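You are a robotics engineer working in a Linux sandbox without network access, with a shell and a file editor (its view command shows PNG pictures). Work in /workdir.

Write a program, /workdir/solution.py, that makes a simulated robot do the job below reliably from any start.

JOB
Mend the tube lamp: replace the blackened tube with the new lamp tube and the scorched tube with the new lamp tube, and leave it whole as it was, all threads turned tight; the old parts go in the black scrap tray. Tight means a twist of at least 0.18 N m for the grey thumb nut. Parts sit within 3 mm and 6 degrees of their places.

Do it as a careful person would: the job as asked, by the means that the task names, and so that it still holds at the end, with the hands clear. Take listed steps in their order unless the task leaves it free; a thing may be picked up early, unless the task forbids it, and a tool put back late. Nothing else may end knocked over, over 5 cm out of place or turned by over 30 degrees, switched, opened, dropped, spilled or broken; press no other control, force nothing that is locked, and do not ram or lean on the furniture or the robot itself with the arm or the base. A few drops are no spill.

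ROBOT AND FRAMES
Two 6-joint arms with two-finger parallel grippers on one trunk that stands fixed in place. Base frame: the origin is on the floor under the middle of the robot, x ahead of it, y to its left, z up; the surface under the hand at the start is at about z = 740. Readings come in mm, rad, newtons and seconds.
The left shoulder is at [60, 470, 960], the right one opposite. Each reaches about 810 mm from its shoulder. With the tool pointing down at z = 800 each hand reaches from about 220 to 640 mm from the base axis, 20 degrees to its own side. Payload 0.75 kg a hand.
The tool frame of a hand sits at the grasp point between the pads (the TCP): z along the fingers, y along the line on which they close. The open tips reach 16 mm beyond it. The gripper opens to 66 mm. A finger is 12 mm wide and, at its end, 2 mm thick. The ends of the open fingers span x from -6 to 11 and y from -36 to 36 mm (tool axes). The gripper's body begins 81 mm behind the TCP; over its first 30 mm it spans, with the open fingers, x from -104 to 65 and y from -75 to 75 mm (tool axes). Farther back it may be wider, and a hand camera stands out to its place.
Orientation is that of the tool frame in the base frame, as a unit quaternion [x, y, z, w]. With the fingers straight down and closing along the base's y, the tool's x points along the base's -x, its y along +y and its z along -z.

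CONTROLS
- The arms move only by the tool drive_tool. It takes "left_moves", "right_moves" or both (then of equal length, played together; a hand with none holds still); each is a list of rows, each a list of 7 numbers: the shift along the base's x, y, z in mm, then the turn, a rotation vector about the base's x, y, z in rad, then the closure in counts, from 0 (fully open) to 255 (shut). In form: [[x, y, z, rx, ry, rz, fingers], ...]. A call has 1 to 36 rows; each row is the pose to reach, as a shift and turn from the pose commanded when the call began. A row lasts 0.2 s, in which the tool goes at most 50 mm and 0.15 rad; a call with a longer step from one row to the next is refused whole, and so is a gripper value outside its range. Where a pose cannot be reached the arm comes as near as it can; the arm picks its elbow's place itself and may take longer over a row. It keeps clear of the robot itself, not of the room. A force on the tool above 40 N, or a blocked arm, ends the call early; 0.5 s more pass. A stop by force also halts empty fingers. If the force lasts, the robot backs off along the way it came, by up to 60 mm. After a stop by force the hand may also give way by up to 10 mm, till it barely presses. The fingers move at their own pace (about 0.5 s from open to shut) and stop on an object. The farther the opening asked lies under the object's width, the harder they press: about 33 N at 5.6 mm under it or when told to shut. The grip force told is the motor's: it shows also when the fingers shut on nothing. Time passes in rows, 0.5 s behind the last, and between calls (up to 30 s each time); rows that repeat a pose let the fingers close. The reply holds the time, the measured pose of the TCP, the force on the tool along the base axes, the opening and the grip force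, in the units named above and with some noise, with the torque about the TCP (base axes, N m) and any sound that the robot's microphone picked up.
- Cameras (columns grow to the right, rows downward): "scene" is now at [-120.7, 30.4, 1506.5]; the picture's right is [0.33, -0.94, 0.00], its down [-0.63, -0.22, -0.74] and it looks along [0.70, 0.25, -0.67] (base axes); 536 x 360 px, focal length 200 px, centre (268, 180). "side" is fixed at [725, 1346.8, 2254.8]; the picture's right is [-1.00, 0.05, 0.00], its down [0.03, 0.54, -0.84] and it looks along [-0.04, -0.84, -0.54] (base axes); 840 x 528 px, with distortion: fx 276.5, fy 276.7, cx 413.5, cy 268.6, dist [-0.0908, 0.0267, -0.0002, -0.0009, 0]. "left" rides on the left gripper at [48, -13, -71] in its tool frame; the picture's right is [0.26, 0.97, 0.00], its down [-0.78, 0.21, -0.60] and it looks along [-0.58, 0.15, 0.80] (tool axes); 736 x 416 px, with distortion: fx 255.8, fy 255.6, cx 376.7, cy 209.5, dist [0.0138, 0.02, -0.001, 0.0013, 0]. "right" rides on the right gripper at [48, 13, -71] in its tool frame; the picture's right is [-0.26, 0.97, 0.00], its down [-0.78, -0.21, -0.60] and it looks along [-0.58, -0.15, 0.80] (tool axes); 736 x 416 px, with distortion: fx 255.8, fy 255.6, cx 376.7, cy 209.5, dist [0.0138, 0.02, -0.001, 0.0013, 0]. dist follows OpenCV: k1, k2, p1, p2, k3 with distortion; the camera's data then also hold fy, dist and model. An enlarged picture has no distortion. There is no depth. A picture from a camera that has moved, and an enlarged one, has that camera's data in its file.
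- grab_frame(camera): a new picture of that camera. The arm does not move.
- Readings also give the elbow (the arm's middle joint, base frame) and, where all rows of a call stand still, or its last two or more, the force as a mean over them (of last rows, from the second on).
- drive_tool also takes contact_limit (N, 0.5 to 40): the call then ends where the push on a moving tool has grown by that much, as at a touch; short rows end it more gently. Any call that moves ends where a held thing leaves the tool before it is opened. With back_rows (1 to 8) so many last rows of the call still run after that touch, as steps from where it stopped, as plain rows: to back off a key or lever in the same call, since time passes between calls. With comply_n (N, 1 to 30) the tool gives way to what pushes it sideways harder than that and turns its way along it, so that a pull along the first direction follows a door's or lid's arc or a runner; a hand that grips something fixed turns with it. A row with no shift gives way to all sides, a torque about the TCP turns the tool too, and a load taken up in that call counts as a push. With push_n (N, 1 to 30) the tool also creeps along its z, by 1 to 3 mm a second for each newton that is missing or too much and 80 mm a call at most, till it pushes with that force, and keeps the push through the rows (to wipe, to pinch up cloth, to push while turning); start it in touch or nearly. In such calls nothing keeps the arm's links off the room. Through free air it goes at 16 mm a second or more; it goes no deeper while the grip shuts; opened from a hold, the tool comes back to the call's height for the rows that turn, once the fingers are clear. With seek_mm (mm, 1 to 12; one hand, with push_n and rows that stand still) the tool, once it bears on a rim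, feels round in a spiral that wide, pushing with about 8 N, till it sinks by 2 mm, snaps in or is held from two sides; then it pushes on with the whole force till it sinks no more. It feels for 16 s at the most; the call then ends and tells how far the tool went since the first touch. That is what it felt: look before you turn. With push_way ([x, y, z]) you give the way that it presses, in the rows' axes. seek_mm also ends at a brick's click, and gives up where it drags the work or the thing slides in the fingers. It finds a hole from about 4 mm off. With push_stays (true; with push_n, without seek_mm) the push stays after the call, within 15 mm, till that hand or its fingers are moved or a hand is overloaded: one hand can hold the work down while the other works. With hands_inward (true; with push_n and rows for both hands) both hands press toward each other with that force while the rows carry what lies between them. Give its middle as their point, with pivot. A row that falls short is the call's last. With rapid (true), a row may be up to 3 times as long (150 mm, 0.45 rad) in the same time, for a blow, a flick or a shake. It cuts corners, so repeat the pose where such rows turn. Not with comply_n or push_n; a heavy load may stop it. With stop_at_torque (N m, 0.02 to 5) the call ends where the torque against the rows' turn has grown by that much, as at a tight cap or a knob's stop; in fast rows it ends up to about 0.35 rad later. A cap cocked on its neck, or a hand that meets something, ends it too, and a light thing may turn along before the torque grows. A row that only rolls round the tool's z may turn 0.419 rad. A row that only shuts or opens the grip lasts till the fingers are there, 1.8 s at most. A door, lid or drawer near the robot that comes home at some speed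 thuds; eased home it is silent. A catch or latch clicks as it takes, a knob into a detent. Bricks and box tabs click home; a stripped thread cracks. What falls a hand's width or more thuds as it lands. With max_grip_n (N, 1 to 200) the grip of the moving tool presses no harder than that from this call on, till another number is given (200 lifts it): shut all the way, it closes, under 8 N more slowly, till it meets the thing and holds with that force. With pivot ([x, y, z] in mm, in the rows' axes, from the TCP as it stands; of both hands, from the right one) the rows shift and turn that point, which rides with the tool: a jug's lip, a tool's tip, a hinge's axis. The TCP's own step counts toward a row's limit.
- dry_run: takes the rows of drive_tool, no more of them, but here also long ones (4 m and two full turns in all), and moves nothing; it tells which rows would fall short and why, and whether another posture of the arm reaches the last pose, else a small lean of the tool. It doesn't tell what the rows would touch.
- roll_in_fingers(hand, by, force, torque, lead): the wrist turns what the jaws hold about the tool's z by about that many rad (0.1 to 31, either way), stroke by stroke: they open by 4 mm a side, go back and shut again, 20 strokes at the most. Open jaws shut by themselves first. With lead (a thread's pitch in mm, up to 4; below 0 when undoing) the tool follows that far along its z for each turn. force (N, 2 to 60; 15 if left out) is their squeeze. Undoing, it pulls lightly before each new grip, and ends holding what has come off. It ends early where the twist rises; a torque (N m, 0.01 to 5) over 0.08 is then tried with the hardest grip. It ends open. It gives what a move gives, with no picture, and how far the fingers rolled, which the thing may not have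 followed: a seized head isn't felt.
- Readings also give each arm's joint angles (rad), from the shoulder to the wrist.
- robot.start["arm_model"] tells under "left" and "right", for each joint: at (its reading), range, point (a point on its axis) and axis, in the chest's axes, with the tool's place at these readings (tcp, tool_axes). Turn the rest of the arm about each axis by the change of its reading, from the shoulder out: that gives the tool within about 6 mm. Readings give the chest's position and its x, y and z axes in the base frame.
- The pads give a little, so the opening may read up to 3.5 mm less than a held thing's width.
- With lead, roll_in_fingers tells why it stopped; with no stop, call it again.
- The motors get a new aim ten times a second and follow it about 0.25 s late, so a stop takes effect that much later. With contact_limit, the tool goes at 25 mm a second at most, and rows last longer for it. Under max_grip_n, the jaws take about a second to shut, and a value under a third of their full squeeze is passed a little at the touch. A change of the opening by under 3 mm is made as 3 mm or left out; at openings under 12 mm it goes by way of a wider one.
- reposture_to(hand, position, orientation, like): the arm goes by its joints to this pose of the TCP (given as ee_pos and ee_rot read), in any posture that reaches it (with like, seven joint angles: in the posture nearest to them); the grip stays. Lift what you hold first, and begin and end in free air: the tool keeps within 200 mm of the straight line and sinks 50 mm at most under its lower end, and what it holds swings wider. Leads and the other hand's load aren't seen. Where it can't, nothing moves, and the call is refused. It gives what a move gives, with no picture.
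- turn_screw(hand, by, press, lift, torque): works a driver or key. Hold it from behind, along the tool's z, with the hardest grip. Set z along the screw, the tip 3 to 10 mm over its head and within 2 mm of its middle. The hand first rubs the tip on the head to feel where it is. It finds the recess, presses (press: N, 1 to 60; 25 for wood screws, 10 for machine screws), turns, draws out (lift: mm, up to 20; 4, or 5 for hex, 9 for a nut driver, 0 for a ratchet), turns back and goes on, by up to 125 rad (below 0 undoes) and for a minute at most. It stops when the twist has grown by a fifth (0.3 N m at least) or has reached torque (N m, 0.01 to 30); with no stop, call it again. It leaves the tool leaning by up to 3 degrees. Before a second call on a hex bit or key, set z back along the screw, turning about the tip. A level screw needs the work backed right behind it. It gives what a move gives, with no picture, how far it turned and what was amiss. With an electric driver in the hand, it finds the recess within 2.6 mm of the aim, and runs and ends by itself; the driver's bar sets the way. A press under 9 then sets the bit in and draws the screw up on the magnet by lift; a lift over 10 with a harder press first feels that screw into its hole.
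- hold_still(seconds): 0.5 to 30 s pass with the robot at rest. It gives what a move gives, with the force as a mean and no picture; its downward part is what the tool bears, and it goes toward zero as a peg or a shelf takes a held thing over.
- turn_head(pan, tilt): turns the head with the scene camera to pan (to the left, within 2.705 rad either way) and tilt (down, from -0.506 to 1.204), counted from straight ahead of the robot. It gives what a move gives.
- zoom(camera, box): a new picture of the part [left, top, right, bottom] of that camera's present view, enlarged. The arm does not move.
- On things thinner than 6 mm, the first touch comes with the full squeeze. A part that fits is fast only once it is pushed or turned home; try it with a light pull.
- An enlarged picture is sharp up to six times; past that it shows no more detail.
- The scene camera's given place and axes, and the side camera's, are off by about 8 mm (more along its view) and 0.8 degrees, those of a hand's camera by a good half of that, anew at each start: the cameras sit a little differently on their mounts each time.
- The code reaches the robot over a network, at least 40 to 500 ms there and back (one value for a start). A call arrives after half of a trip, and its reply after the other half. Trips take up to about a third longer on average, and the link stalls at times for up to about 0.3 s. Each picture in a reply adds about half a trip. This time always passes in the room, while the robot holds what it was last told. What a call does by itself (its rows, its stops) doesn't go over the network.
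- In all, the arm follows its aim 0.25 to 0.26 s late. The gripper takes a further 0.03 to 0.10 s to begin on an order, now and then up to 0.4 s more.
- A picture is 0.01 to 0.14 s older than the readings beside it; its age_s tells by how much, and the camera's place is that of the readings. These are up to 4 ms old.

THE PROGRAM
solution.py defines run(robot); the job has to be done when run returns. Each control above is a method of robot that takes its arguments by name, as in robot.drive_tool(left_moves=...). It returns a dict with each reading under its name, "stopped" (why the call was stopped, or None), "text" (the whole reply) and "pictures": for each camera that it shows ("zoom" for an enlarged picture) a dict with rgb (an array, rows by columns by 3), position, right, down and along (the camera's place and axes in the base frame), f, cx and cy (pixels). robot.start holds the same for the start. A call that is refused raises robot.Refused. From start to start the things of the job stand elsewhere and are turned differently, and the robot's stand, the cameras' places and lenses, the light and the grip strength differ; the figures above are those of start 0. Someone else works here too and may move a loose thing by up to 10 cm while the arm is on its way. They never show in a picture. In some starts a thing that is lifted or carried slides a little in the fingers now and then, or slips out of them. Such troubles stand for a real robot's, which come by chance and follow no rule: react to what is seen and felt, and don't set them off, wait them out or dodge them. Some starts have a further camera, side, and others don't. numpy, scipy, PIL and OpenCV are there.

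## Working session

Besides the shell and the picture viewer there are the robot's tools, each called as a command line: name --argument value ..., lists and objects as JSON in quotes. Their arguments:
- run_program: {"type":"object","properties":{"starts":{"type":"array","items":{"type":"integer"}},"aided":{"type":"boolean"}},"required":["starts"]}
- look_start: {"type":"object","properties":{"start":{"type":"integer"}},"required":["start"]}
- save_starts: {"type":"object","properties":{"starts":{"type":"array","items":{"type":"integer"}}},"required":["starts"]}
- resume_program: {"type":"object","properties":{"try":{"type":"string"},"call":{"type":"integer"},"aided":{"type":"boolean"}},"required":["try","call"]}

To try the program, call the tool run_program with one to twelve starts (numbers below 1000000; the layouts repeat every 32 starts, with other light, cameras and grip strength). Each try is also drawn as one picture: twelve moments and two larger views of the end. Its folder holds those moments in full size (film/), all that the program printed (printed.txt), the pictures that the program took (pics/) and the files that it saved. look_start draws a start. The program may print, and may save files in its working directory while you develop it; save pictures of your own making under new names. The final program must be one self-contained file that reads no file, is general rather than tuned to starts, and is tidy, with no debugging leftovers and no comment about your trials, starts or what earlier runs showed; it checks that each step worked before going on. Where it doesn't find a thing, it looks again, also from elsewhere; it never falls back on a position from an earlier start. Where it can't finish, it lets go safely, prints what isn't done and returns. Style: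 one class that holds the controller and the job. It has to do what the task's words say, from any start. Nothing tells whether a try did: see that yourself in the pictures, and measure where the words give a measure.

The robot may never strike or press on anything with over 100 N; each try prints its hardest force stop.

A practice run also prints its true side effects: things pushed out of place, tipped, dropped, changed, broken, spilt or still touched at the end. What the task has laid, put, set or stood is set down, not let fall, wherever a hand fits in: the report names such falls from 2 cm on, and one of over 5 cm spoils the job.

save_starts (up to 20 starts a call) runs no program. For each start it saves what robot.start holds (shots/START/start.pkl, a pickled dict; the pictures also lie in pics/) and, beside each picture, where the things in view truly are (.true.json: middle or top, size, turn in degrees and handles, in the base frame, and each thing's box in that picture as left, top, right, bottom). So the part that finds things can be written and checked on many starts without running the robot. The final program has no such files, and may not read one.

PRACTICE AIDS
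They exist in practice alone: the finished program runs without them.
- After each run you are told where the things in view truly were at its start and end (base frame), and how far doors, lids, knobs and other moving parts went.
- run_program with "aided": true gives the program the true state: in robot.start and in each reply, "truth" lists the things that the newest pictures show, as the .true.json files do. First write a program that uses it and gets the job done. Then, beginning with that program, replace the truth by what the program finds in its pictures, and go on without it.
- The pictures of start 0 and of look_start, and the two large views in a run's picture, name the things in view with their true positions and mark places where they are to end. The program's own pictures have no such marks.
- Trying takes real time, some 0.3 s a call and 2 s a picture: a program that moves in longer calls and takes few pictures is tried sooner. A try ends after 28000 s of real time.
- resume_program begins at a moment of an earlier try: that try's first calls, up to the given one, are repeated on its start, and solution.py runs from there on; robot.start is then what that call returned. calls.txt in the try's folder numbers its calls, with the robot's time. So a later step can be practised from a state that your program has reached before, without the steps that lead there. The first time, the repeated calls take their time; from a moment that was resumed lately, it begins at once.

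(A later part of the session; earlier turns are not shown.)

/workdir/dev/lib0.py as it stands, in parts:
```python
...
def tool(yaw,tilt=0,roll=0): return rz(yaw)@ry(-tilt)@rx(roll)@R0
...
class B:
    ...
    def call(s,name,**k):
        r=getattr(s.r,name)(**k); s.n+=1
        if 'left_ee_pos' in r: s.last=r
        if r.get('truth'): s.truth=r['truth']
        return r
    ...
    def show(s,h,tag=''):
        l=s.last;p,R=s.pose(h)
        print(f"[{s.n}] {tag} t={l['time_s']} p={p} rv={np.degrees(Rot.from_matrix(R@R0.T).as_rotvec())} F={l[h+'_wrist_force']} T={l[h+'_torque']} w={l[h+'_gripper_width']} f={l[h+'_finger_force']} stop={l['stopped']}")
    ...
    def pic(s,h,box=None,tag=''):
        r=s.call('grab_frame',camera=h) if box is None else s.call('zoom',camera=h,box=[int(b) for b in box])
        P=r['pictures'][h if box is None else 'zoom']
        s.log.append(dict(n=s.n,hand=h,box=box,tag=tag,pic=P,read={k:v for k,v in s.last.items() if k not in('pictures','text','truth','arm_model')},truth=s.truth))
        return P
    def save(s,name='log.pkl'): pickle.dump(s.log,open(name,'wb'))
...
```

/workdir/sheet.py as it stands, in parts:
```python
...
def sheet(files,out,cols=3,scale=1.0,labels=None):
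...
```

```bash
cd /workdir; cat > dev/kin_part.py <<'E'
def Rz(a): c,s=np.cos(a),np.sin(a); return np.array([[c,-s,0],[s,c,0],[0,0,1.]])
def Ry(a): c,s=np.cos(a),np.sin(a); return np.array([[c,0,s],[0,1.,0],[-s,0,c]])
SG={'left':-1,'right':1}
def fk(h,q,L=(59.7,300,300,199.7)):
    s=SG[h]
    R=Rz(s*q[0])@Ry(q[1]); p=np.array([60,-470.*s,960])+R@[L[0],0,L[1]]
    R=R@Ry(q[2]); p=p+R@[0,0,L[2]]
    R=R@Rz(s*q[3])@Ry(q[4])@Rz(s*q[5])
    return p+R@[0,0,L[3]],R
def q6(q): return np.array([q[0],q[1],q[3],q[4],q[5],q[6]])
def ik(h,p,R):
    s=SG[h]; w=np.array(p)-R[:,2]*199.7-[60,-470.*s,960]
    az=np.arctan2(w[1],w[0]); r=np.hypot(w[0],w[1]); d=np.linalg.norm(w); a=np.hypot(59.7,300); o=np.arctan2(59.7,300)
    e=np.arccos((d*d-a*a-300**2)/(2*a*300)); u=np.arctan2(r,w[2])-np.arctan2(300*np.sin(e),a+300*np.cos(e))
    M=(Rz(az)@Ry(u+e)).T@R
    return np.array([s*az,u-o,e+o,s*np.arctan2(M[1,2],M[0,2]),np.arccos(M[2,2]),s*np.arctan2(M[2,1],-M[2,0])])
E
cat > dev/e6.py <<'E'
def run(robot):
    b=B(robot); H=('left','right'); data=[]; cmd={}
    def send(qs,tag,**k):
        mv={}
        for h in H:
            p0,R0_=cmd[h]; rows=[]
            for q in qs[h]:
                p,R=fk(h,q); rows.append([*(p-p0),*Rot.from_matrix(R@R0_.T).as_rotvec(),0])
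            mv[h+'_moves']=[[float(x) for x in r] for r in rows]; cmd[h]=(p,R)
        r=b.call('drive_tool',**mv,**k)
        rec(tag,{h:qs[h][-1] for h in H})
    def rec(tag,q):
        r=b.last
        data.append(dict(n=b.n,tag=tag,t=r['time_s'],stop=r['stopped'],**{h:dict(c=q[h],q=q6(r[h+'_joint angles']),F=r[h+'_wrist_force'],T=r[h+'_torque']) for h in H}))
    rng=np.random.default_rng(0)
    for post in [dict(left=((290,170,990),tool(-30,-10)),right=((300,-330,950),tool(20))),dict(left=((400,40,950),tool(-80)),right=((590,-330,860),tool(0)))]:
        q0={}
        for h in H[::-1]:
            p,R=post[h]; q0[h]=ik(h,p,R); r=b.call('reposture_to',hand=h,position=[float(x) for x in p],orientation=[float(x) for x in Rot.from_matrix(R).as_quat()]); cmd[h]=(np.array(p,float),R)
            b.show(h,'repost')
        rec('repost',q0)
        for i,a in enumerate([1,2,3,4,5,4,3,2,1,0,-1,-2,-3,-4,-5,-4,-3,-2,-1,0]):
            send({h:[q0[h]+a*.007] for h in H},'tri')
            if i%2==0: b.pic('left',tag='tri')
        for k in range(2):
            b.call('hold_still',seconds=2); rec('hold',q0)
        for amp in ([.04,-.035,.03,-.025,.02,-.015,.01,-.005,0],[-.03,.02,-.01,0],[.02,-.02,.015,-.015,.01,-.01,.005,0]):
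            send({h:[q0[h]+a*np.array([1,1,-1,1,1,1]) for a in amp] for h in H},'degauss'); b.pic('left',tag='dg')
        for k in range(6):
            d=rng.normal(size=6)*.03
            send({h:[q0[h]+d] for h in H},'away'); send({h:[q0[h]] for h in H},'back')
        e=np.array([0,0,0,0,0,1.])
        for k in range(2):
            d=rng.normal(size=6)*.03
            send({h:[q0[h]+d] for h in H},'away'); send({h:[q0[h]+a*e for a in (0,.14,0,-.14,0)] for h in H},'shake')
    b.save(); pickle.dump(data,open('data.pkl','wb'))
E
cat dev/lib0.py dev/kin_part.py dev/e6.py > solution.py
```

```text
(no output)
```

run_program --starts '[1]' --aided true

```text
start 1: the program crashed; ended at 103 s after 91 calls; force stops 0; side effects: none; picture: runs/012_start1/film.png
truly, at the start (base frame, mm): tube lamp middle [412.0, 66.0, 799.0], turned -87.0 degrees; lamp hood middle [379.0, 65.0, 851.0], turned -87.0 degrees; lamp tube middle [381.0, 483.0, 762.0], turned -99.0 degrees; lamp tube middle [372.0, 426.0, 762.0], turned -99.0 degrees; grey thumb nut middle [374.0, 187.0, 855.0], turned -87.0 degrees; grey thumb nut middle [385.0, -57.0, 855.0], turned -87.0 degrees; black scrap tray top [518.0, -381.0, 744.0], turned -114.0 degrees; black scrap tray middle [518.0, -381.0, 755.0], turned -114.0 degrees; blue tube tray middle [380.0, 454.0, 752.0], turned -99.0 degrees
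truly, at the end (base frame, mm): tube lamp middle [412.0, 66.0, 799.0], turned -87.0 degrees; lamp hood middle [379.0, 65.0, 851.0], turned -87.0 degrees; lamp tube middle [381.0, 483.0, 762.0], turned -99.0 degrees; lamp tube middle [372.0, 426.0, 762.0], turned -99.0 degrees; grey thumb nut middle [374.0, 187.0, 855.0], turned -87.0 degrees; grey thumb nut middle [385.0, -57.0, 855.0], turned -87.0 degrees; black scrap tray top [518.0, -381.0, 744.0], turned -114.0 degrees; black scrap tray middle [518.0, -381.0, 755.0], turned -114.0 degrees; tube lamp leaflet middle [793.0, 56.0, 873.0], turned -78.0 degrees
[1] repost t=1.8 p=[ 298.8 -329.7  945.3] rv=[-0.58  1.15 20.04] F=[4.6, 4.4, 0.2] T=[-0.03, 0.18, -0.08] w=66.0 f=0.1 stop=None
[2] repost t=3.2 p=[290.2 169.1 979.9] rv=[  3.6   11.14 -29.59] F=[5.4, -6.7, 1.0] T=[0.17, 0.06, -0.04] w=66.0 f=0.1 stop=None
[57] repost t=66.7 p=[ 586.  -331.5  851.3] rv=[-0.34  1.03  0.23] F=[-11.4, -2.8, -1.2] T=[-0.01, -0.15, 0.02] w=66.0 f=0.0 stop=None
[58] repost t=68.6 p=[398.5  42.9 941.8] rv=[  0.25   1.49 -79.61] F=[-8.0, 9.6, -1.4] T=[-0.18, -0.03, 0.03] w=66.0 f=0.1 stop=None
Traceback (most recent call last):
  File "solution.py", line 105, in run
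    send({h:[q0[h]+a*np.array([1,1,-1,1,1,1]) for a in amp] for h in H},'degauss'); b.pic('left',tag='dg')
    ~~~~^^^^^^^^^^^^^^^^^^^^^^^^^^^^^^^^^^^^^^^^^^^^^^^^^^^^^^^^^^^^^^^^^^^^^^^^^^
  File "solution.py", line 87, in send
    r=b.call('drive_tool',**mv,**k)
  File "solution.py", line 14, in call
    r=getattr(s.r,name)(**k); s.n+=1
Refused: row 2 steps farther than a row can; nothing moved
```

```bash
cd /workdir; python3 -c "
import pickle,numpy as np
D=pickle.load(open('runs/012_start1/data.pkl','rb'))
f=lambda v:' '.join(f'{x:4.0f}' for x in v)
for d in D:
    print(f\"{d['tag']:8s}\",f((d['left']['q']-d['left']['c'])*1000),' | ',f((d['right']['q']-d['right']['c'])*1000),d['stop'] or '')
"
```

```text
Traceback (most recent call last):
  File "<string>", line 3, in <module>
    D=pickle.load(open('runs/012_start1/data.pkl','rb'))
                  ~~~~^^^^^^^^^^^^^^^^^^^^^^^^^^^^^^^^^
FileNotFoundError: [Errno 2] No such file or directory: 'runs/012_start1/data.pkl'
```

```bash
cd /workdir; sed -i "s/r=b.call('drive_tool',\*\*mv,\*\*k)/r=b.call('drive_tool',**mv,rapid=(tag in ('degauss','away','back','shake')))/" dev/e6.py; cat dev/lib0.py dev/kin_part.py dev/e6.py > solution.py
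```

```text
(no output)
```

run_program --starts '[1]' --aided true

```text
start 1: the program ran to its end; ended at 131 s after 112 calls; force stops 0; side effects: none; picture: runs/013_start1/film.png
truly, at the start (base frame, mm): tube lamp middle [412.0, 66.0, 799.0], turned -87.0 degrees; lamp hood middle [379.0, 65.0, 851.0], turned -87.0 degrees; lamp tube middle [381.0, 483.0, 762.0], turned -99.0 degrees; lamp tube middle [372.0, 426.0, 762.0], turned -99.0 degrees; grey thumb nut middle [374.0, 187.0, 855.0], turned -87.0 degrees; grey thumb nut middle [385.0, -57.0, 855.0], turned -87.0 degrees; black scrap tray top [518.0, -381.0, 744.0], turned -114.0 degrees; black scrap tray middle [518.0, -381.0, 755.0], turned -114.0 degrees; blue tube tray middle [380.0, 454.0, 752.0], turned -99.0 degrees
truly, at the end (base frame, mm): tube lamp middle [412.0, 66.0, 799.0], turned -87.0 degrees; lamp hood middle [379.0, 65.0, 851.0], turned -87.0 degrees; lamp tube middle [381.0, 483.0, 762.0], turned -99.0 degrees; lamp tube middle [372.0, 426.0, 762.0], turned -99.0 degrees; grey thumb nut middle [374.0, 187.0, 855.0], turned -87.0 degrees; grey thumb nut middle [385.0, -57.0, 855.0], turned -87.0 degrees; black scrap tray top [518.0, -381.0, 744.0], turned -114.0 degrees; black scrap tray middle [518.0, -381.0, 755.0], turned -114.0 degrees; tube lamp leaflet middle [793.0, 56.0, 873.0], turned -78.0 degrees
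[1] repost t=1.8 p=[ 298.8 -329.7  945.3] rv=[-0.58  1.15 20.04] F=[4.6, 4.4, 0.2] T=[-0.03, 0.18, -0.08] w=66.0 f=0.1 stop=None
[2] repost t=3.2 p=[290.2 169.1 979.9] rv=[  3.6   11.14 -29.59] F=[5.4, -6.7, 1.0] T=[0.17, 0.06, -0.04] w=66.0 f=0.1 stop=None
[57] repost t=66.2 p=[ 585.6 -331.   852. ] rv=[-0.23  1.26  0.46] F=[-11.0, -3.4, 0.3] T=[-0.04, -0.16, -0.02] w=66.0 f=0.0 stop=None
[58] repost t=68.2 p=[398.5  42.3 941.8] rv=[  0.12   1.24 -79.61] F=[-8.2, 9.4, -1.7] T=[-0.17, -0.05, 0.05] w=66.0 f=0.1 stop=None
```

```bash
cd /workdir; python3 -c "
import pickle,numpy as np
D=pickle.load(open('runs/013_start1/data.pkl','rb'))
f=lambda v:' '.join(f'{x:3.0f}' for x in v)
for d in D:
    if d['tag']!='away': print(f\"{d['tag'][:4]:4s}\",f((d['left']['q']-d['left']['c'])*1000),'|',f((d['right']['q']-d['right']['c'])*1000),d['stop'] or '')
"
```

```text
repo   1  31  -3   2   5   6 |   6  19  -2  -3   7   6 
tri   -3  22  -7  -2   0  -7 |  -1  12   0  -4  -2  -1 
tri    1  15  -5  -2   0  -3 |   1   5  -2  -5  -2  -1 
tri   -3   8  -0  -2  -6  -8 |  -4   3  -2  -2  -4  -8 
tri   -3  10  -4  -0   1  -2 |   1   2   0  -2  -5  -1 
tri    1   4   2  -3  -4  -2 |  -3   0  -2  -7  -5   1 
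tri    3  11   9   2   3  -0 |   4  12   5   2   2   1 
tri    1  18  16   4   1  -1 |   1  19  12   3   3  -1 
tri    3  25  17   5   3   2 |   8  17  12   0   5   6 
tri    4  27  16   2   5   6 |   3  12  15   3   3   1 
tri    4  31  11   2   7   9 |   1  19  15   5   5   3 
tri    1  27  16   7   3  -3 |   4  17  14   2   7   1 
tri    3  29  11   5   3  -0 |   6  18  15   0   3   8 
tri    3  29  12   4   3   4 |   6  16  17   0   3   3 
tri    3  31  12   7   7   4 |   8  18  17  -2   5   8 
tri    3  29  14   4   5   6 |   8  16  14  -2  10   8 
tri   -1  19   7  -2  -4  -0 |  -1   9   5   2   2  -3 
tri   -1  12  -0  -2  -2  -1 |  -1   2   0  -3   3  -3 
tri   -3   5   2  -2  -4  -5 |   1   2  -2  -3  -0   6 
tri   -3   4  -3  -2   1  -5 |   1   0   1  -2  -0   3 
tri   -3   6  -5  -2   1  -7 |  -1   2   0  -2  -5  -1 
hold  -3   8  -5  -2   1  -7 |  -1   2   1  -2  -5  -1 
hold  -3   8  -5  -2   1  -7 |  -1   2   1  -2  -5  -1 
dega   3  13  11  -0   0  -0 |   4   9   5  -2   3   3 
dega  -3  13   5  -0   0  -1 |   1   7   8  -5  -2  -1 
dega  -1  17   5  -0   5  -5 |  -1  10   8  -2   3  -1 
back   4  17  14  -0  -2   6 |   1  10  17   3  -4  -3 
back   4  29  -0  -7  -7  -0 |   3  14   0  -2  -2  -1 
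back   1  17   2  -0  -7  -5 | -10   9   3   0  -7 -11 
back   1  36   2   9  -2   4 |  -1  17   5   7  -5  -1 
back  -1  29   2  -0  -6  -1 |   4  16  -2  -5  -2   1 
back  -1  22   4   4   0   4 |   1   7  -2  -2   5   3 
shak  -1  22  16   2  -4  -5 |   1   7  12   2  -2  -6 
shak   1  27   9  -0   1 -10 |  -1  17  10   0   5 -10 
repo  -1   6  17   2  -2   5 |  -0  10  10   2   3  -8 
tri    0   8   9  -5   3  -2 |  -0  13   1  -5   4  -1 
tri   -1   5  12  -5  -6  -6 |  -3   6   8  -2  -4  -5 
tri   -1   6   7  -4  -4  -1 |   2   3   6  -5  -8  -1 
tri   -1   5   3  -2  -2  -1 |  -2   4   8  -2  -6  -0 
tri    0  10  -0  -2  -1  -3 |  -0  10   1  -5   4   2 
tri    4  19  -0   3  12   3 |   4  17  10   3   1   5 
tri    4  26   5   2  -1   3 |   4  24  15   0   6  -0 
tri    2  33   5   3   5   3 |   2  31  22   0   1   2 
tri    2  38   7   3   3   5 |   4  36  20  -2   3   4 
tri    2  43   2   2  10   5 |   4  36  19  -2  -1   4 
tri    4  36   9   2   1   5 |  -0  41  14   4   4   2 
tri    0  38  16   4   3   5 |   4  31  17   0  -3   6 
tri    2  40  12   4  10   6 |   2  36  17   5   3  -1 
tri    0  38  14   5   5   3 |  -0  38  14   7   6  -3 
tri    0  38  16   7   1   3 |   4  39  15   2   6   2 
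tri   -3  31   9  -2  -6  -4 |  -0  31   8  -5  -3  -1 
tri   -3  22   7   0  -2  -4 |  -1  24   8  -2  -8  -5 
tri   -1  15  10  -3  -2  -4 |  -1  17   1  -3  -6  -5 
tri   -1   8  16  -5  -8  -4 |  -3  11   0   0  -1  -3 
tri   -1   8   9  -5  -1  -6 |  -1   6   3  -2  -1  -3 
hold   0   8   9  -5   1  -6 |  -1   6   3   0  -1  -3 
hold   0   8   9  -5   1  -6 |  -1   6   3   0  -1  -3 
dega   0  27 -16  -2  13  -1 |  -0  25   7   0  -4  -3 
dega  -5  26  10  -2  -2  -2 |  -1  24   5   0   1  -1 
dega  -1  26   3   0   3  -2 |  -1  24   3  -2   3  -3 
back  -3  47  -5  -3  15   3 |  -3  39  14  -3   1  -1 
back   4  36  16   2  -4  -4 |  -0  36  19   7  -8  -5 
back  -1   5  19  -3   6  -1 |  -1  -1  33  -3  -8  -1 
back  -1  29  26  -7  -9   3 |  -1  34  19  -5  -1   2 
back   0  17  23  -7  -8   5 |  -3  17  19  -2  -4   2 
back   0  33  10  -5  -4  -8 |  -3  31  14  -5 -10  -5 
shak   2  33  10   2   3  -4 |  -0  31   8  -2   4  -7 
shak   0  34   9  -3  -2  -4 |  -3  38   7   0  -3  -5 
```

```bash
cd /workdir
cat > trk.py <<'E'
import numpy as np,cv2
from scipy.spatial.transform import Rotation as Rot
def T4(R=None,p=(0,0,0)):
    T=np.eye(4); T[:3,3]=p
    if R is not None: T[:3,:3]=R
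    return T
def inv(T): return T4(T[:3,:3].T,-T[:3,:3].T@T[:3,3])
def ap(T,X): return np.asarray(X,float)@T[:3,:3].T+T[:3,3]
def rv2(v): return cv2.Rodrigues(np.asarray(v,float))[0]
def flat(x,y,yaw,z=740): return T4(rv2([0,0,np.radians(yaw)]),(x,y,z))
class View:
    def __init__(s,P):
        R=np.array([P['right'],P['down'],P['along']]).T; u,_,v=np.linalg.svd(R)
        s.T=T4(u@v,P['position']); s.f=P['f']; s.c=np.array([P['cx'],P['cy']])
        im=P['rgb']
        if 'dist' in P:
            K=np.array([[P['f'],0,P['cx']],[0,P['fy'],P['cy']],[0,0,1]]); K2=K.copy(); K2[1,1]=P['f']
            mx,my=cv2.initUndistortRectifyMap(K,np.array(P['dist'],float),None,K2,im.shape[1::-1],cv2.CV_32FC1)
            im=cv2.remap(im,mx,my,cv2.INTER_CUBIC,borderMode=cv2.BORDER_REPLICATE)
        s.c=s.c-OFF
        s.rgb=im; s.im=cv2.GaussianBlur(im.astype(np.float32),(0,0),.8); s.h,s.w=im.shape[:2]
        dark=(s.im.max(2)<80).astype(np.uint8)
        dark=cv2.morphologyEx(dark,cv2.MORPH_OPEN,np.ones((9,9),np.uint8))
        s.block=cv2.dilate(dark,np.ones((9,9),np.uint8))
    def px(s,Xc): return Xc[...,:2]/Xc[...,2:]*s.f+s.c
OFF=0.5
class Model:
    def __init__(s): s.P=[];s.D=[];s.N1=[];s.N2=[];s.Rr=[];s.G=[];s.kind=[];s.boxes=[];s.names=[]
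    def add(s,P,D,n1,n2,r=0,name='',kind=0):
        n=len(P); b=lambda v:np.broadcast_to(np.array(v,float),(n,3))
        s.P.append(b(P));s.D.append(b(D));s.N1.append(b(n1));s.N2.append(b(n2));s.Rr.append(np.full(n,r,float));s.G.append(np.full(n,len(s.names)));s.names.append(name);s.kind.append(np.full(n,kind))
    def line(s,a,b,n1,n2=None,r=0,n=None,name='',kind=0):
        a=np.array(a,float);b=np.array(b,float);L=np.linalg.norm(b-a); n=n or max(3,int(round(L/5)))
        t=(np.arange(n)+.5)/n; s.add(a+t[:,None]*(b-a),(b-a)/L,n1,n1 if n2 is None else n2,r,name,kind)
    def box(s,lo,hi): s.boxes.append((np.array(lo,float),np.array(hi,float)))
    def done(s):
        for k in('P','D','N1','N2','Rr','G','kind'): setattr(s,k,np.concatenate(getattr(s,k)))
        return s
    def points(s,eye):
        v=eye-s.P; v/=np.linalg.norm(v,axis=1)[:,None]
        a=(v*s.N1).sum(1); b=(v*s.N2).sum(1)
        vis=np.maximum(a,b)>.08
        n=np.cross(v,s.D); n/=np.linalg.norm(n,axis=1)[:,None]+1e-9
        n*=np.where(((s.N1+s.N2)*n).sum(1)<0,-1,1)[:,None]
        rnd=s.Rr>0
        vis=np.where(rnd,(np.minimum(a,b)<.1)&(np.maximum(a,b)>-.1),vis)
        vis=np.where(s.kind==2,True,vis)
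        n=np.where((s.kind==2)[:,None],np.cross(v,s.D)/np.linalg.norm(np.cross(v,s.D),axis=1)[:,None],n)
        P=s.P+n*s.Rr[:,None]
        return P,vis&~hidden(P,eye,s.boxes)
def hidden(P,eye,boxes):
    h=np.zeros(len(P),bool); d=eye-P; d=np.where(abs(d)<1e-6,1e-6,d); L=np.linalg.norm(d,axis=1)
    for lo,hi in boxes:
        t0=(lo+.7-P)/d;t1=(hi-.7-P)/d
        a=np.minimum(t0,t1).max(1);b=np.maximum(t0,t1).min(1)
        h|=(b>np.maximum(a,0))&(a<1)&(b*L>1.5)
    return h
def project(V,M,Tco):
    P,vis=M.points(inv(Tco)[:3,3]); X=ap(Tco,P); vis&=X[:,2]>20; X[~vis,2]=np.maximum(X[~vis,2],20)
    u=V.px(X); t=V.px(X+M.D@Tco[:3,:3].T*.5)-u; L=np.linalg.norm(t,axis=1); t/=L[:,None]+1e-9
    vis&=(u[:,0]>4)&(u[:,0]<V.w-5)&(u[:,1]>4)&(u[:,1]<V.h-5)&(L>.1*V.f/X[:,2])
    ui=np.clip(u,0,[V.w-1,V.h-1]).astype(int); vis&=V.block[ui[:,1],ui[:,0]]==0
    return P,u,np.c_[-t[:,1],t[:,0]],vis
def search(V,u,n,r,kind,K=4,thr=2.0):
    k=np.arange(-r-2,r+3); t=np.c_[n[:,1],-n[:,0]]
    g=(u[:,None]+k[None,:,None]*n[:,None]).astype(np.float32); t=t.astype(np.float32)[:,None]
    S=sum(cv2.remap(V.im,g+j*t,None,cv2.INTER_LINEAR,borderMode=cv2.BORDER_REPLICATE) for j in(-3,-1.5,0,1.5,3))/5
    blk=cv2.remap(V.block,g,None,cv2.INTER_NEAREST,borderValue=1)[:,2:-2]
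    m=np.linalg.norm(S[:,2:]-S[:,:-2],axis=2)/2
    G=S.mean(2); Gp=np.pad(G,((0,0),(1,1)),'edge'); ridge=np.minimum(Gp[:,4:],Gp[:,:-4])-G[:,1:-1]
    m=np.where((kind==1)[:,None],ridge,m)
    a,b,c=m[:,:-2],m[:,1:-1],m[:,2:]
    pk=np.where((b>=a)&(b>c)&(b>thr)&(blk==0),b,0)
    off=k[2:-2]+.5*(a-c)/np.minimum(a-2*b+c,-1e-6)
    i=np.argsort(-pk,axis=1)[:,:K]; w=np.take_along_axis(pk,i,1)
    return np.take_along_axis(off,i,1),w
def jac(V,X,n):
    z=X[:,2]; g=np.c_[n[:,0]/z,n[:,1]/z,-(n*X[:,:2]).sum(1)/z**2]*V.f
    return g
def track(V,M,Tco,sp=10,sr=3,radii=(14,7,4,3),pivot=None):
    T0=Tco.copy(); T=Tco.copy(); piv=np.array([0,0,100.]) if pivot is None else pivot
    W=np.diag(np.r_[[1/sp**2]*3,[1/np.radians(sr)**2]*3]); x=np.zeros(6)
    pose=lambda x:T4(rv2(x[3:]),piv-rv2(x[3:])@piv+x[:3])@T0
    for r in radii:
        P,u,n,vis=project(V,M,T)
        if vis.sum()<8: return T,0,None
        P,u,n=P[vis],u[vis],n[vis]
        off,w=search(V,u,n,r,M.kind[vis]); d0=(u*n).sum(1)[:,None]+off; q=w/(w+5)
        for sg in np.geomspace(r*.6,max(r*.22,.7),6):
            X=ap(T,P); e=d0-(V.px(X)*n).sum(1)[:,None]
            p=q*np.exp(-.5*(e/sg)**2); p=p/(p.sum(1)[:,None]+.15)
            g=jac(V,X,n); J=np.c_[g,np.cross(X-piv-x[:3],g)]
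            ww=p.sum(1)/sg**2*.3; ee=(p*e).sum(1)/sg**2*.3
            H=J.T@(J*ww[:,None])+W
            x=x+np.linalg.solve(H,J.T@ee-W@x); T=pose(x)
    k=np.argmax(p,1); e=e[np.arange(len(e)),k]; pm=p.max(1)
    return T,(pm>.5).sum(),dict(vis=vis,P=P,u=u,n=n,e=e,p=pm,H=H,d=d0[np.arange(len(e)),k],x=x)
def shifts(V,M,Tco,R=30,k=4):
    if not hasattr(V,'om'):
        gx=cv2.Sobel(V.im,-1,1,0)/8;gy=cv2.Sobel(V.im,-1,0,1)/8; V.om=[]
        tot=np.sqrt((gx**2+gy**2).sum(2))
        for a in np.arange(8)*np.pi/8:
            m=np.linalg.norm(gx*np.cos(a)+gy*np.sin(a),axis=2); m=np.where((m>.93*tot)&(V.block==0),m/(m+6),0).astype(np.float32)
            V.om.append(cv2.GaussianBlur(cv2.dilate(m,np.ones((3,3))),(0,0),2))
        V.om=np.pad(np.array(V.om),((0,0),(100,100),(100,100)))
    B=V.block; V.block=np.zeros_like(B); P,u,n,vis=project(V,M,Tco); V.block=B
    u=u[vis].astype(int)+100;b=np.round(np.arctan2(n[vis,1],n[vis,0])/np.pi*8).astype(int)%8
    S=np.zeros((2*R+1,2*R+1),np.float32)
    for (x,y),a in zip(u,b): S+=V.om[a,y-R:y+R+1,x-R:x+R+1]
    ys,xs=np.nonzero(S==cv2.dilate(S,np.ones((9,9)))); o=np.argsort(-S[ys,xs])[:k]
    Z=ap(Tco,P[vis])[:,2].mean() if vis.any() else 100
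    return [T4(None,[(xs[i]-R)*Z/V.f,(ys[i]-R)*Z/V.f,0])@Tco for i in o]
def locate(V,M,Tco,R=30,**k):
    c=[track(V,M,T,**k) for T in [Tco]+shifts(V,M,Tco,R)]
    return max(c,key=lambda r:r[1])
def draw(V,M,Tco,info=None,sc=1,im=None):
    if im is None: im=cv2.resize(cv2.cvtColor(V.rgb,cv2.COLOR_RGB2BGR),None,fx=sc,fy=sc,interpolation=cv2.INTER_CUBIC)
    P,u,n,vis=project(V,M,Tco); good=np.zeros(len(u),bool)
    if info: good[np.nonzero(info['vis'])[0][info['p']>.5]]=True
    for p,g in zip(u[vis],good[vis]): cv2.circle(im,tuple(np.int32(((p+.5)*sc-.5)*16)),12,(0,160,0) if g else (0,0,255),-1,cv2.LINE_AA,4)
    return im
E
cat > mdl.py <<'E'
from trk import *
X,Y,Z=np.eye(3)
HP=dict(hw=132,hd=84,fz=108,fx=111,arch=7,hb=100,hx=35,hy=8,hz=134,rz=108,ry=151,rx=132,lx=95,l0=94,l1=142,nr=13,nz=122,sx=122,lip=88,hr=2.5)
def closed(p=HP,nuts=(-1,1)):
    M=Model(); g=type('g',(),p)
    for s in(-1,1):
        M.line([s*g.hw,-g.hd,g.fz],[s*g.hw,g.hd,g.fz],Z,s*X,n=30,name='hside')
        M.line([s*g.hw,-g.hd,g.hb],[s*g.hw,g.hd,g.hb],s*X,n=20,name='hsideb')
        M.line([s*g.fx,-g.hd,g.fz],[s*g.fx,g.hd,g.fz],Z,n=24,name='seam',kind=1)
        for t in(-1,1): M.line([s*g.fx,t*g.hd,g.fz],[s*g.hw,t*g.hd,g.fz],Z,t*Y,n=5,name='fl')
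        M.line([s*(g.rx-2),g.hd+3,g.rz-2],[s*(g.rx-2),g.ry-3,g.rz-2],Z,s*X,r=2,n=12,name='rside')
        M.line([s*g.lx,g.l0,g.rz],[s*g.lx,g.l1,g.rz],Z,n=8,name='lab')
        M.line([-g.hx+3,s*(g.hy-g.hr),g.hz-g.hr],[g.hx-3,s*(g.hy-g.hr),g.hz-g.hr],Z,s*Y,r=g.hr,n=14,name='handle')
        M.line([s*(g.hx-g.hr),-g.hy+2,g.hz-g.hr],[s*(g.hx-g.hr),g.hy-2,g.hz-g.hr],Z,s*X,r=g.hr,n=4,name='handlee')
        x=np.linspace(-.97,.97,40); M.add(np.c_[x*g.fx,0*x+s*g.hd,g.fz+g.arch*(1-x*x)],X,Z,s*Y,name='arch')
        if s in nuts:
            a=np.arange(20)*np.pi/10; c=np.c_[np.cos(a),np.sin(a),0*a]
            M.add(c*g.nr+[s*g.sx,0,g.nz],np.cross(Z,c),Z,Z,name='nut'); M.box([s*g.sx-11,-11,g.fz],[s*g.sx+11,11,g.nz])
    M.line([-g.hw,-g.hd,g.lip],[g.hw,-g.hd,g.lip],-Y,n=40,name='lip')
    for y in(g.l0,g.l1): M.line([-g.lx,y,g.rz],[g.lx,y,g.rz],Z,n=30,name='lab')
    M.line([-g.rx+3,g.ry-2,g.rz-2],[g.rx-3,g.ry-2,g.rz-2],Z,Y,r=2,n=40,name='rear')
    M.box([-g.hw,-g.hd,0],[g.hw,g.ry,min(g.fz,g.rz)]); M.box([-g.hx,-g.hy,110],[g.hx,g.hy,g.hz-1]); M.box([-70,-g.hd,100],[70,g.hd,g.fz+g.arch*.7])
    return M.done()
E
cat > t2.py <<'E'
from mdl import *; from sheet import sheet; import pickle,time
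L=pickle.load(open('runs/005_start1/log.pkl','rb'))
M=closed(); W=flat(379.3,65,-87.3); ims=[]
for l in L[:8]+L[11:12]:
    V=View(l['pic']); t=time.time(); T,n,i=locate(V,M,inv(V.T)@W); print(n,i['vis'].sum(),time.time()-t)
    ims.append(draw(V,M,T,i))
sheet(ims,'v/a.png',3,0.9)
E
python3 t2.py
```

```text
174 290 0.1962873935699463
207 306 0.14566683769226074
226 327 0.14326739311218262
100 172 0.1342611312866211
174 280 0.13701319694519043
56 95 0.12037825584411621
255 349 0.1399075984954834
135 285 0.14527201652526855
38 79 0.12311291694641113
```

View /workdir/v/a.png

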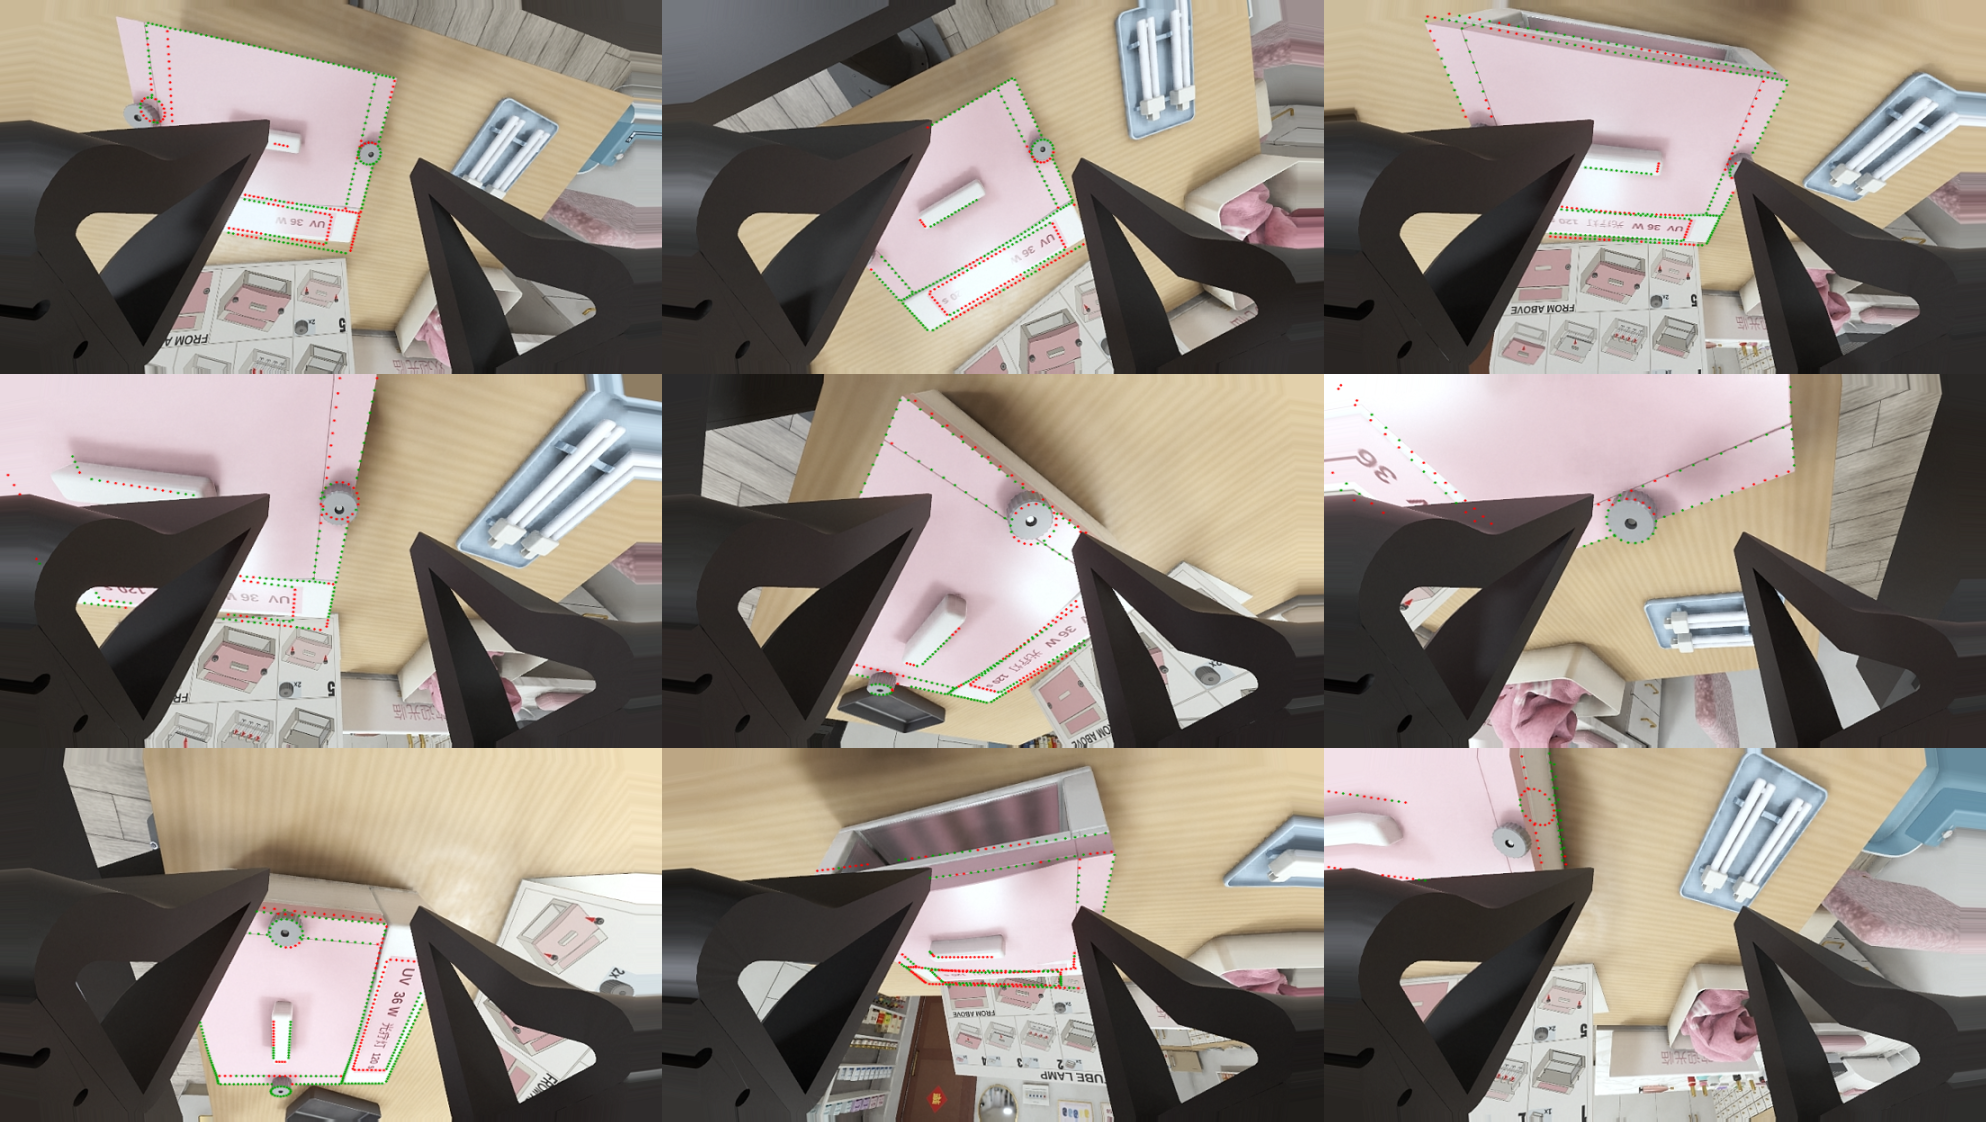

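```bash
cd /workdir; python3 - <<'E'
s=open('trk.py').read()
a=s.index("        if 'dist' in P:"); b=s.index("        s.c=s.c-OFF")
s=s[:a]+"        s.k=np.array(P.get('dist',np.zeros(5)),float); s.ff=np.array([P['f'],P.get('fy',P['f'])])\n"+s[b:]
s=s.replace("    def px(s,Xc): return Xc[...,:2]/Xc[...,2:]*s.f+s.c","""    def px(s,Xc):
        x=Xc[...,0]/Xc[...,2];y=Xc[...,1]/Xc[...,2];r=np.minimum(x*x+y*y,4);k=s.k;a=1+r*(k[0]+r*k[1])
        return np.stack([x*a+2*k[2]*x*y+k[3]*(r+2*x*x),y*a+k[2]*(r+2*y*y)+2*k[3]*x*y],-1)*s.ff+s.c
    def ray(s,u):
        K=np.array([[s.ff[0],0,s.c[0]],[0,s.ff[1],s.c[1]],[0,0,1]])
        n=cv2.undistortPointsIter(np.array(u,float).reshape(-1,1,2),K,s.k,None,None,(3,30,1e-6)).reshape(-1,2)
        return np.c_[n,np.ones(len(n))]""")
s=s.replace("""    z=X[:,2]; g=np.c_[n[:,0]/z,n[:,1]/z,-(n*X[:,:2]).sum(1)/z**2]*V.f
    return g""","""    return ((V.px(X+.1*np.eye(3)[:,None])-V.px(X))*n).sum(2).T/.1""")
s=s.replace("""    c=[track(V,M,T,**k) for T in [Tco]+shifts(V,M,Tco,R)]""","""    c=[track(V,M,T,**k) for dz in (0,-10,10) for T in shifts(V,M,T4(None,[0,0,dz])@Tco,R,3)]
    best=max(c,key=lambda r:r[1]); c.append(track(V,M,best[0],**k))""")
open('trk.py','w').write(s)
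E
cat > fit.py <<'E'
from trk import *
from scipy.optimize import least_squares
from scipy.sparse import lil_matrix
def bundle(Vs,Ts,build,p,free,radii=(7,4,4,3,3),prior=4,verbose=True):
    p=dict(p); p0=dict(p); Ts=list(Ts)
    for r in radii:
        Ms=[b(p) for b in build]; nf=len(free); Hs=np.eye(nf)/prior**2; gs=np.array([(p0[k]-p[k])/prior**2 for k in free]); cache={}
        tot=0;cnt=0
        for j,V in enumerate(Vs):
            rr=int(round(r*max(1,(V.f/256)**.6)))
            T,n,i=track(V,Ms[j],Ts[j],radii=(rr,rr),sp=30,sr=10); Ts[j]=T
            if i is None: continue
            vis=i['vis']; X=ap(T,i['P']); g=jac(V,X,i['n']); Jp=np.c_[g,np.cross(X-[0,0,100],g)]
            eye=inv(T)[:3,3]; Jt=[]
            for k in free:
                key=(build[j],k)
                if key not in cache: q=dict(p); q[k]+=.1; cache[key]=build[j](q)
                Jt.append((((cache[key].points(eye)[0][vis]-i['P'])/.1@T[:3,:3].T)*g).sum(1))
            Jt=np.array(Jt).T; Jt[abs(Jt)>20*V.f/256]=0
            e=i['d']-(V.px(X)*i['n']).sum(1); w=i['p']/(1+(e/(rr*.4))**2)
            A=Jp.T@(Jp*w[:,None])+np.eye(6)*1e-3; Bm=Jp.T@(Jt*w[:,None])
            Hs+=Jt.T@(Jt*w[:,None])-Bm.T@np.linalg.solve(A,Bm); gs+=Jt.T@(w*e)-Bm.T@np.linalg.solve(A,Jp.T@(w*e))
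            tot+=(w*e*e).sum();cnt+=w.sum()
        d=np.linalg.solve(Hs,gs)
        for k,v in zip(free,d): p[k]+=v
    sd=np.sqrt(np.diag(np.linalg.inv(Hs)))
    if verbose: print('rms',np.sqrt(tot/cnt),'n',cnt,' '.join(f'{k}={p[k]:.1f}({s:.1f})' for k,s in zip(free,sd)))
    return p,Ts
E
cat > t2.py <<'E'
from mdl import *; from fit import *; from sheet import sheet; import pickle,time,json
L=pickle.load(open('runs/005_start1/log.pkl','rb'))
P=[l['pic'] for l in L[:8]]+[l['pic'] for l in pickle.load(open('runs/013_start1/log.pkl','rb'))[::13]]
z=json.load(open('runs/004_start1/pics/004_zoom.json')); z['rgb']=cv2.imread('runs/004_start1/pics/004_zoom.png')[...,::-1].copy(); P.append(z)
HP.update(lx=89,l0=98,l1=138,hb=100)
M=closed(); W=flat(379.3,65,-87.3); Vs=[View(p) for p in P]; Ts=[locate(V,M,inv(V.T)@W,R=40)[0] for V in Vs]
p,Ts=bundle(Vs,Ts,[closed]*len(Vs),HP,[k for k in HP if k not in('hw','fz')],radii=(10,7,7,5,4,4,3,3))
M=closed(p); ims=[]
for V,T in zip(Vs,Ts):
    T,n,i=track(V,M,T); ims.append(draw(V,M,T,i)); E=W@inv(T)@inv(V.T)
    print(n,i['vis'].sum(),np.round(ap(W@inv(T),[0,0,0])-V.T[:3,3],1),np.round(np.degrees(Rot.from_matrix(E[:3,:3]).as_rotvec()),1))
sheet(ims,'v/a.png',3,0.9)
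E
python3 t2.py
```

```text
rms 0.3896226327890597 n 1861.5661456865078 hd=83.4(0.1) fx=109.9(0.1) arch=7.9(0.2) hb=108.0(0.5) hx=39.2(0.2) hy=10.4(0.1) hz=135.3(0.9) rz=107.0(0.3) ry=149.6(0.3) rx=130.8(0.2) lx=86.3(0.2) l0=97.3(0.3) l1=142.0(0.3) nr=12.5(0.1) nz=121.9(0.2) sx=121.4(0.1) lip=86.8(0.3) hr=6.8(1.7)
254 284 [ -4.  -11.4  -8.1] [ 2.5 -5.8 -1.5]
247 298 [ -7.5 -16.4  -6.3] [ 2.6 -5.6 -0.9]
291 330 [ -3.3 -11.7  -3.4] [ 1.8 -5.7 -3.5]
135 150 [-3.7 -8.3 -3.8] [ 2.9 -5.4 -4.6]
190 294 [ 3.1 19.9  0.6] [ 0.8 -4.  -7. ]
78 90 [-6.2 -8.2 -1. ] [ 1.9 -5.3 -5.3]
307 337 [ -1.7 -10.2   5.4] [ 4.6 -5.1 -4.3]
170 276 [10.4  0.5 10.7] [-3.2 -0.2 -7.9]
236 300 [-2.5 -9.8 -5. ] [ 2.4 -5.7 -3.6]
154 197 [ -1.2 -11.1  -2.2] [ 1.6 -4.7 -3.2]
410 438 [ 2.9 -0.5  9.2] [-0.2  0.5 -0. ]
```

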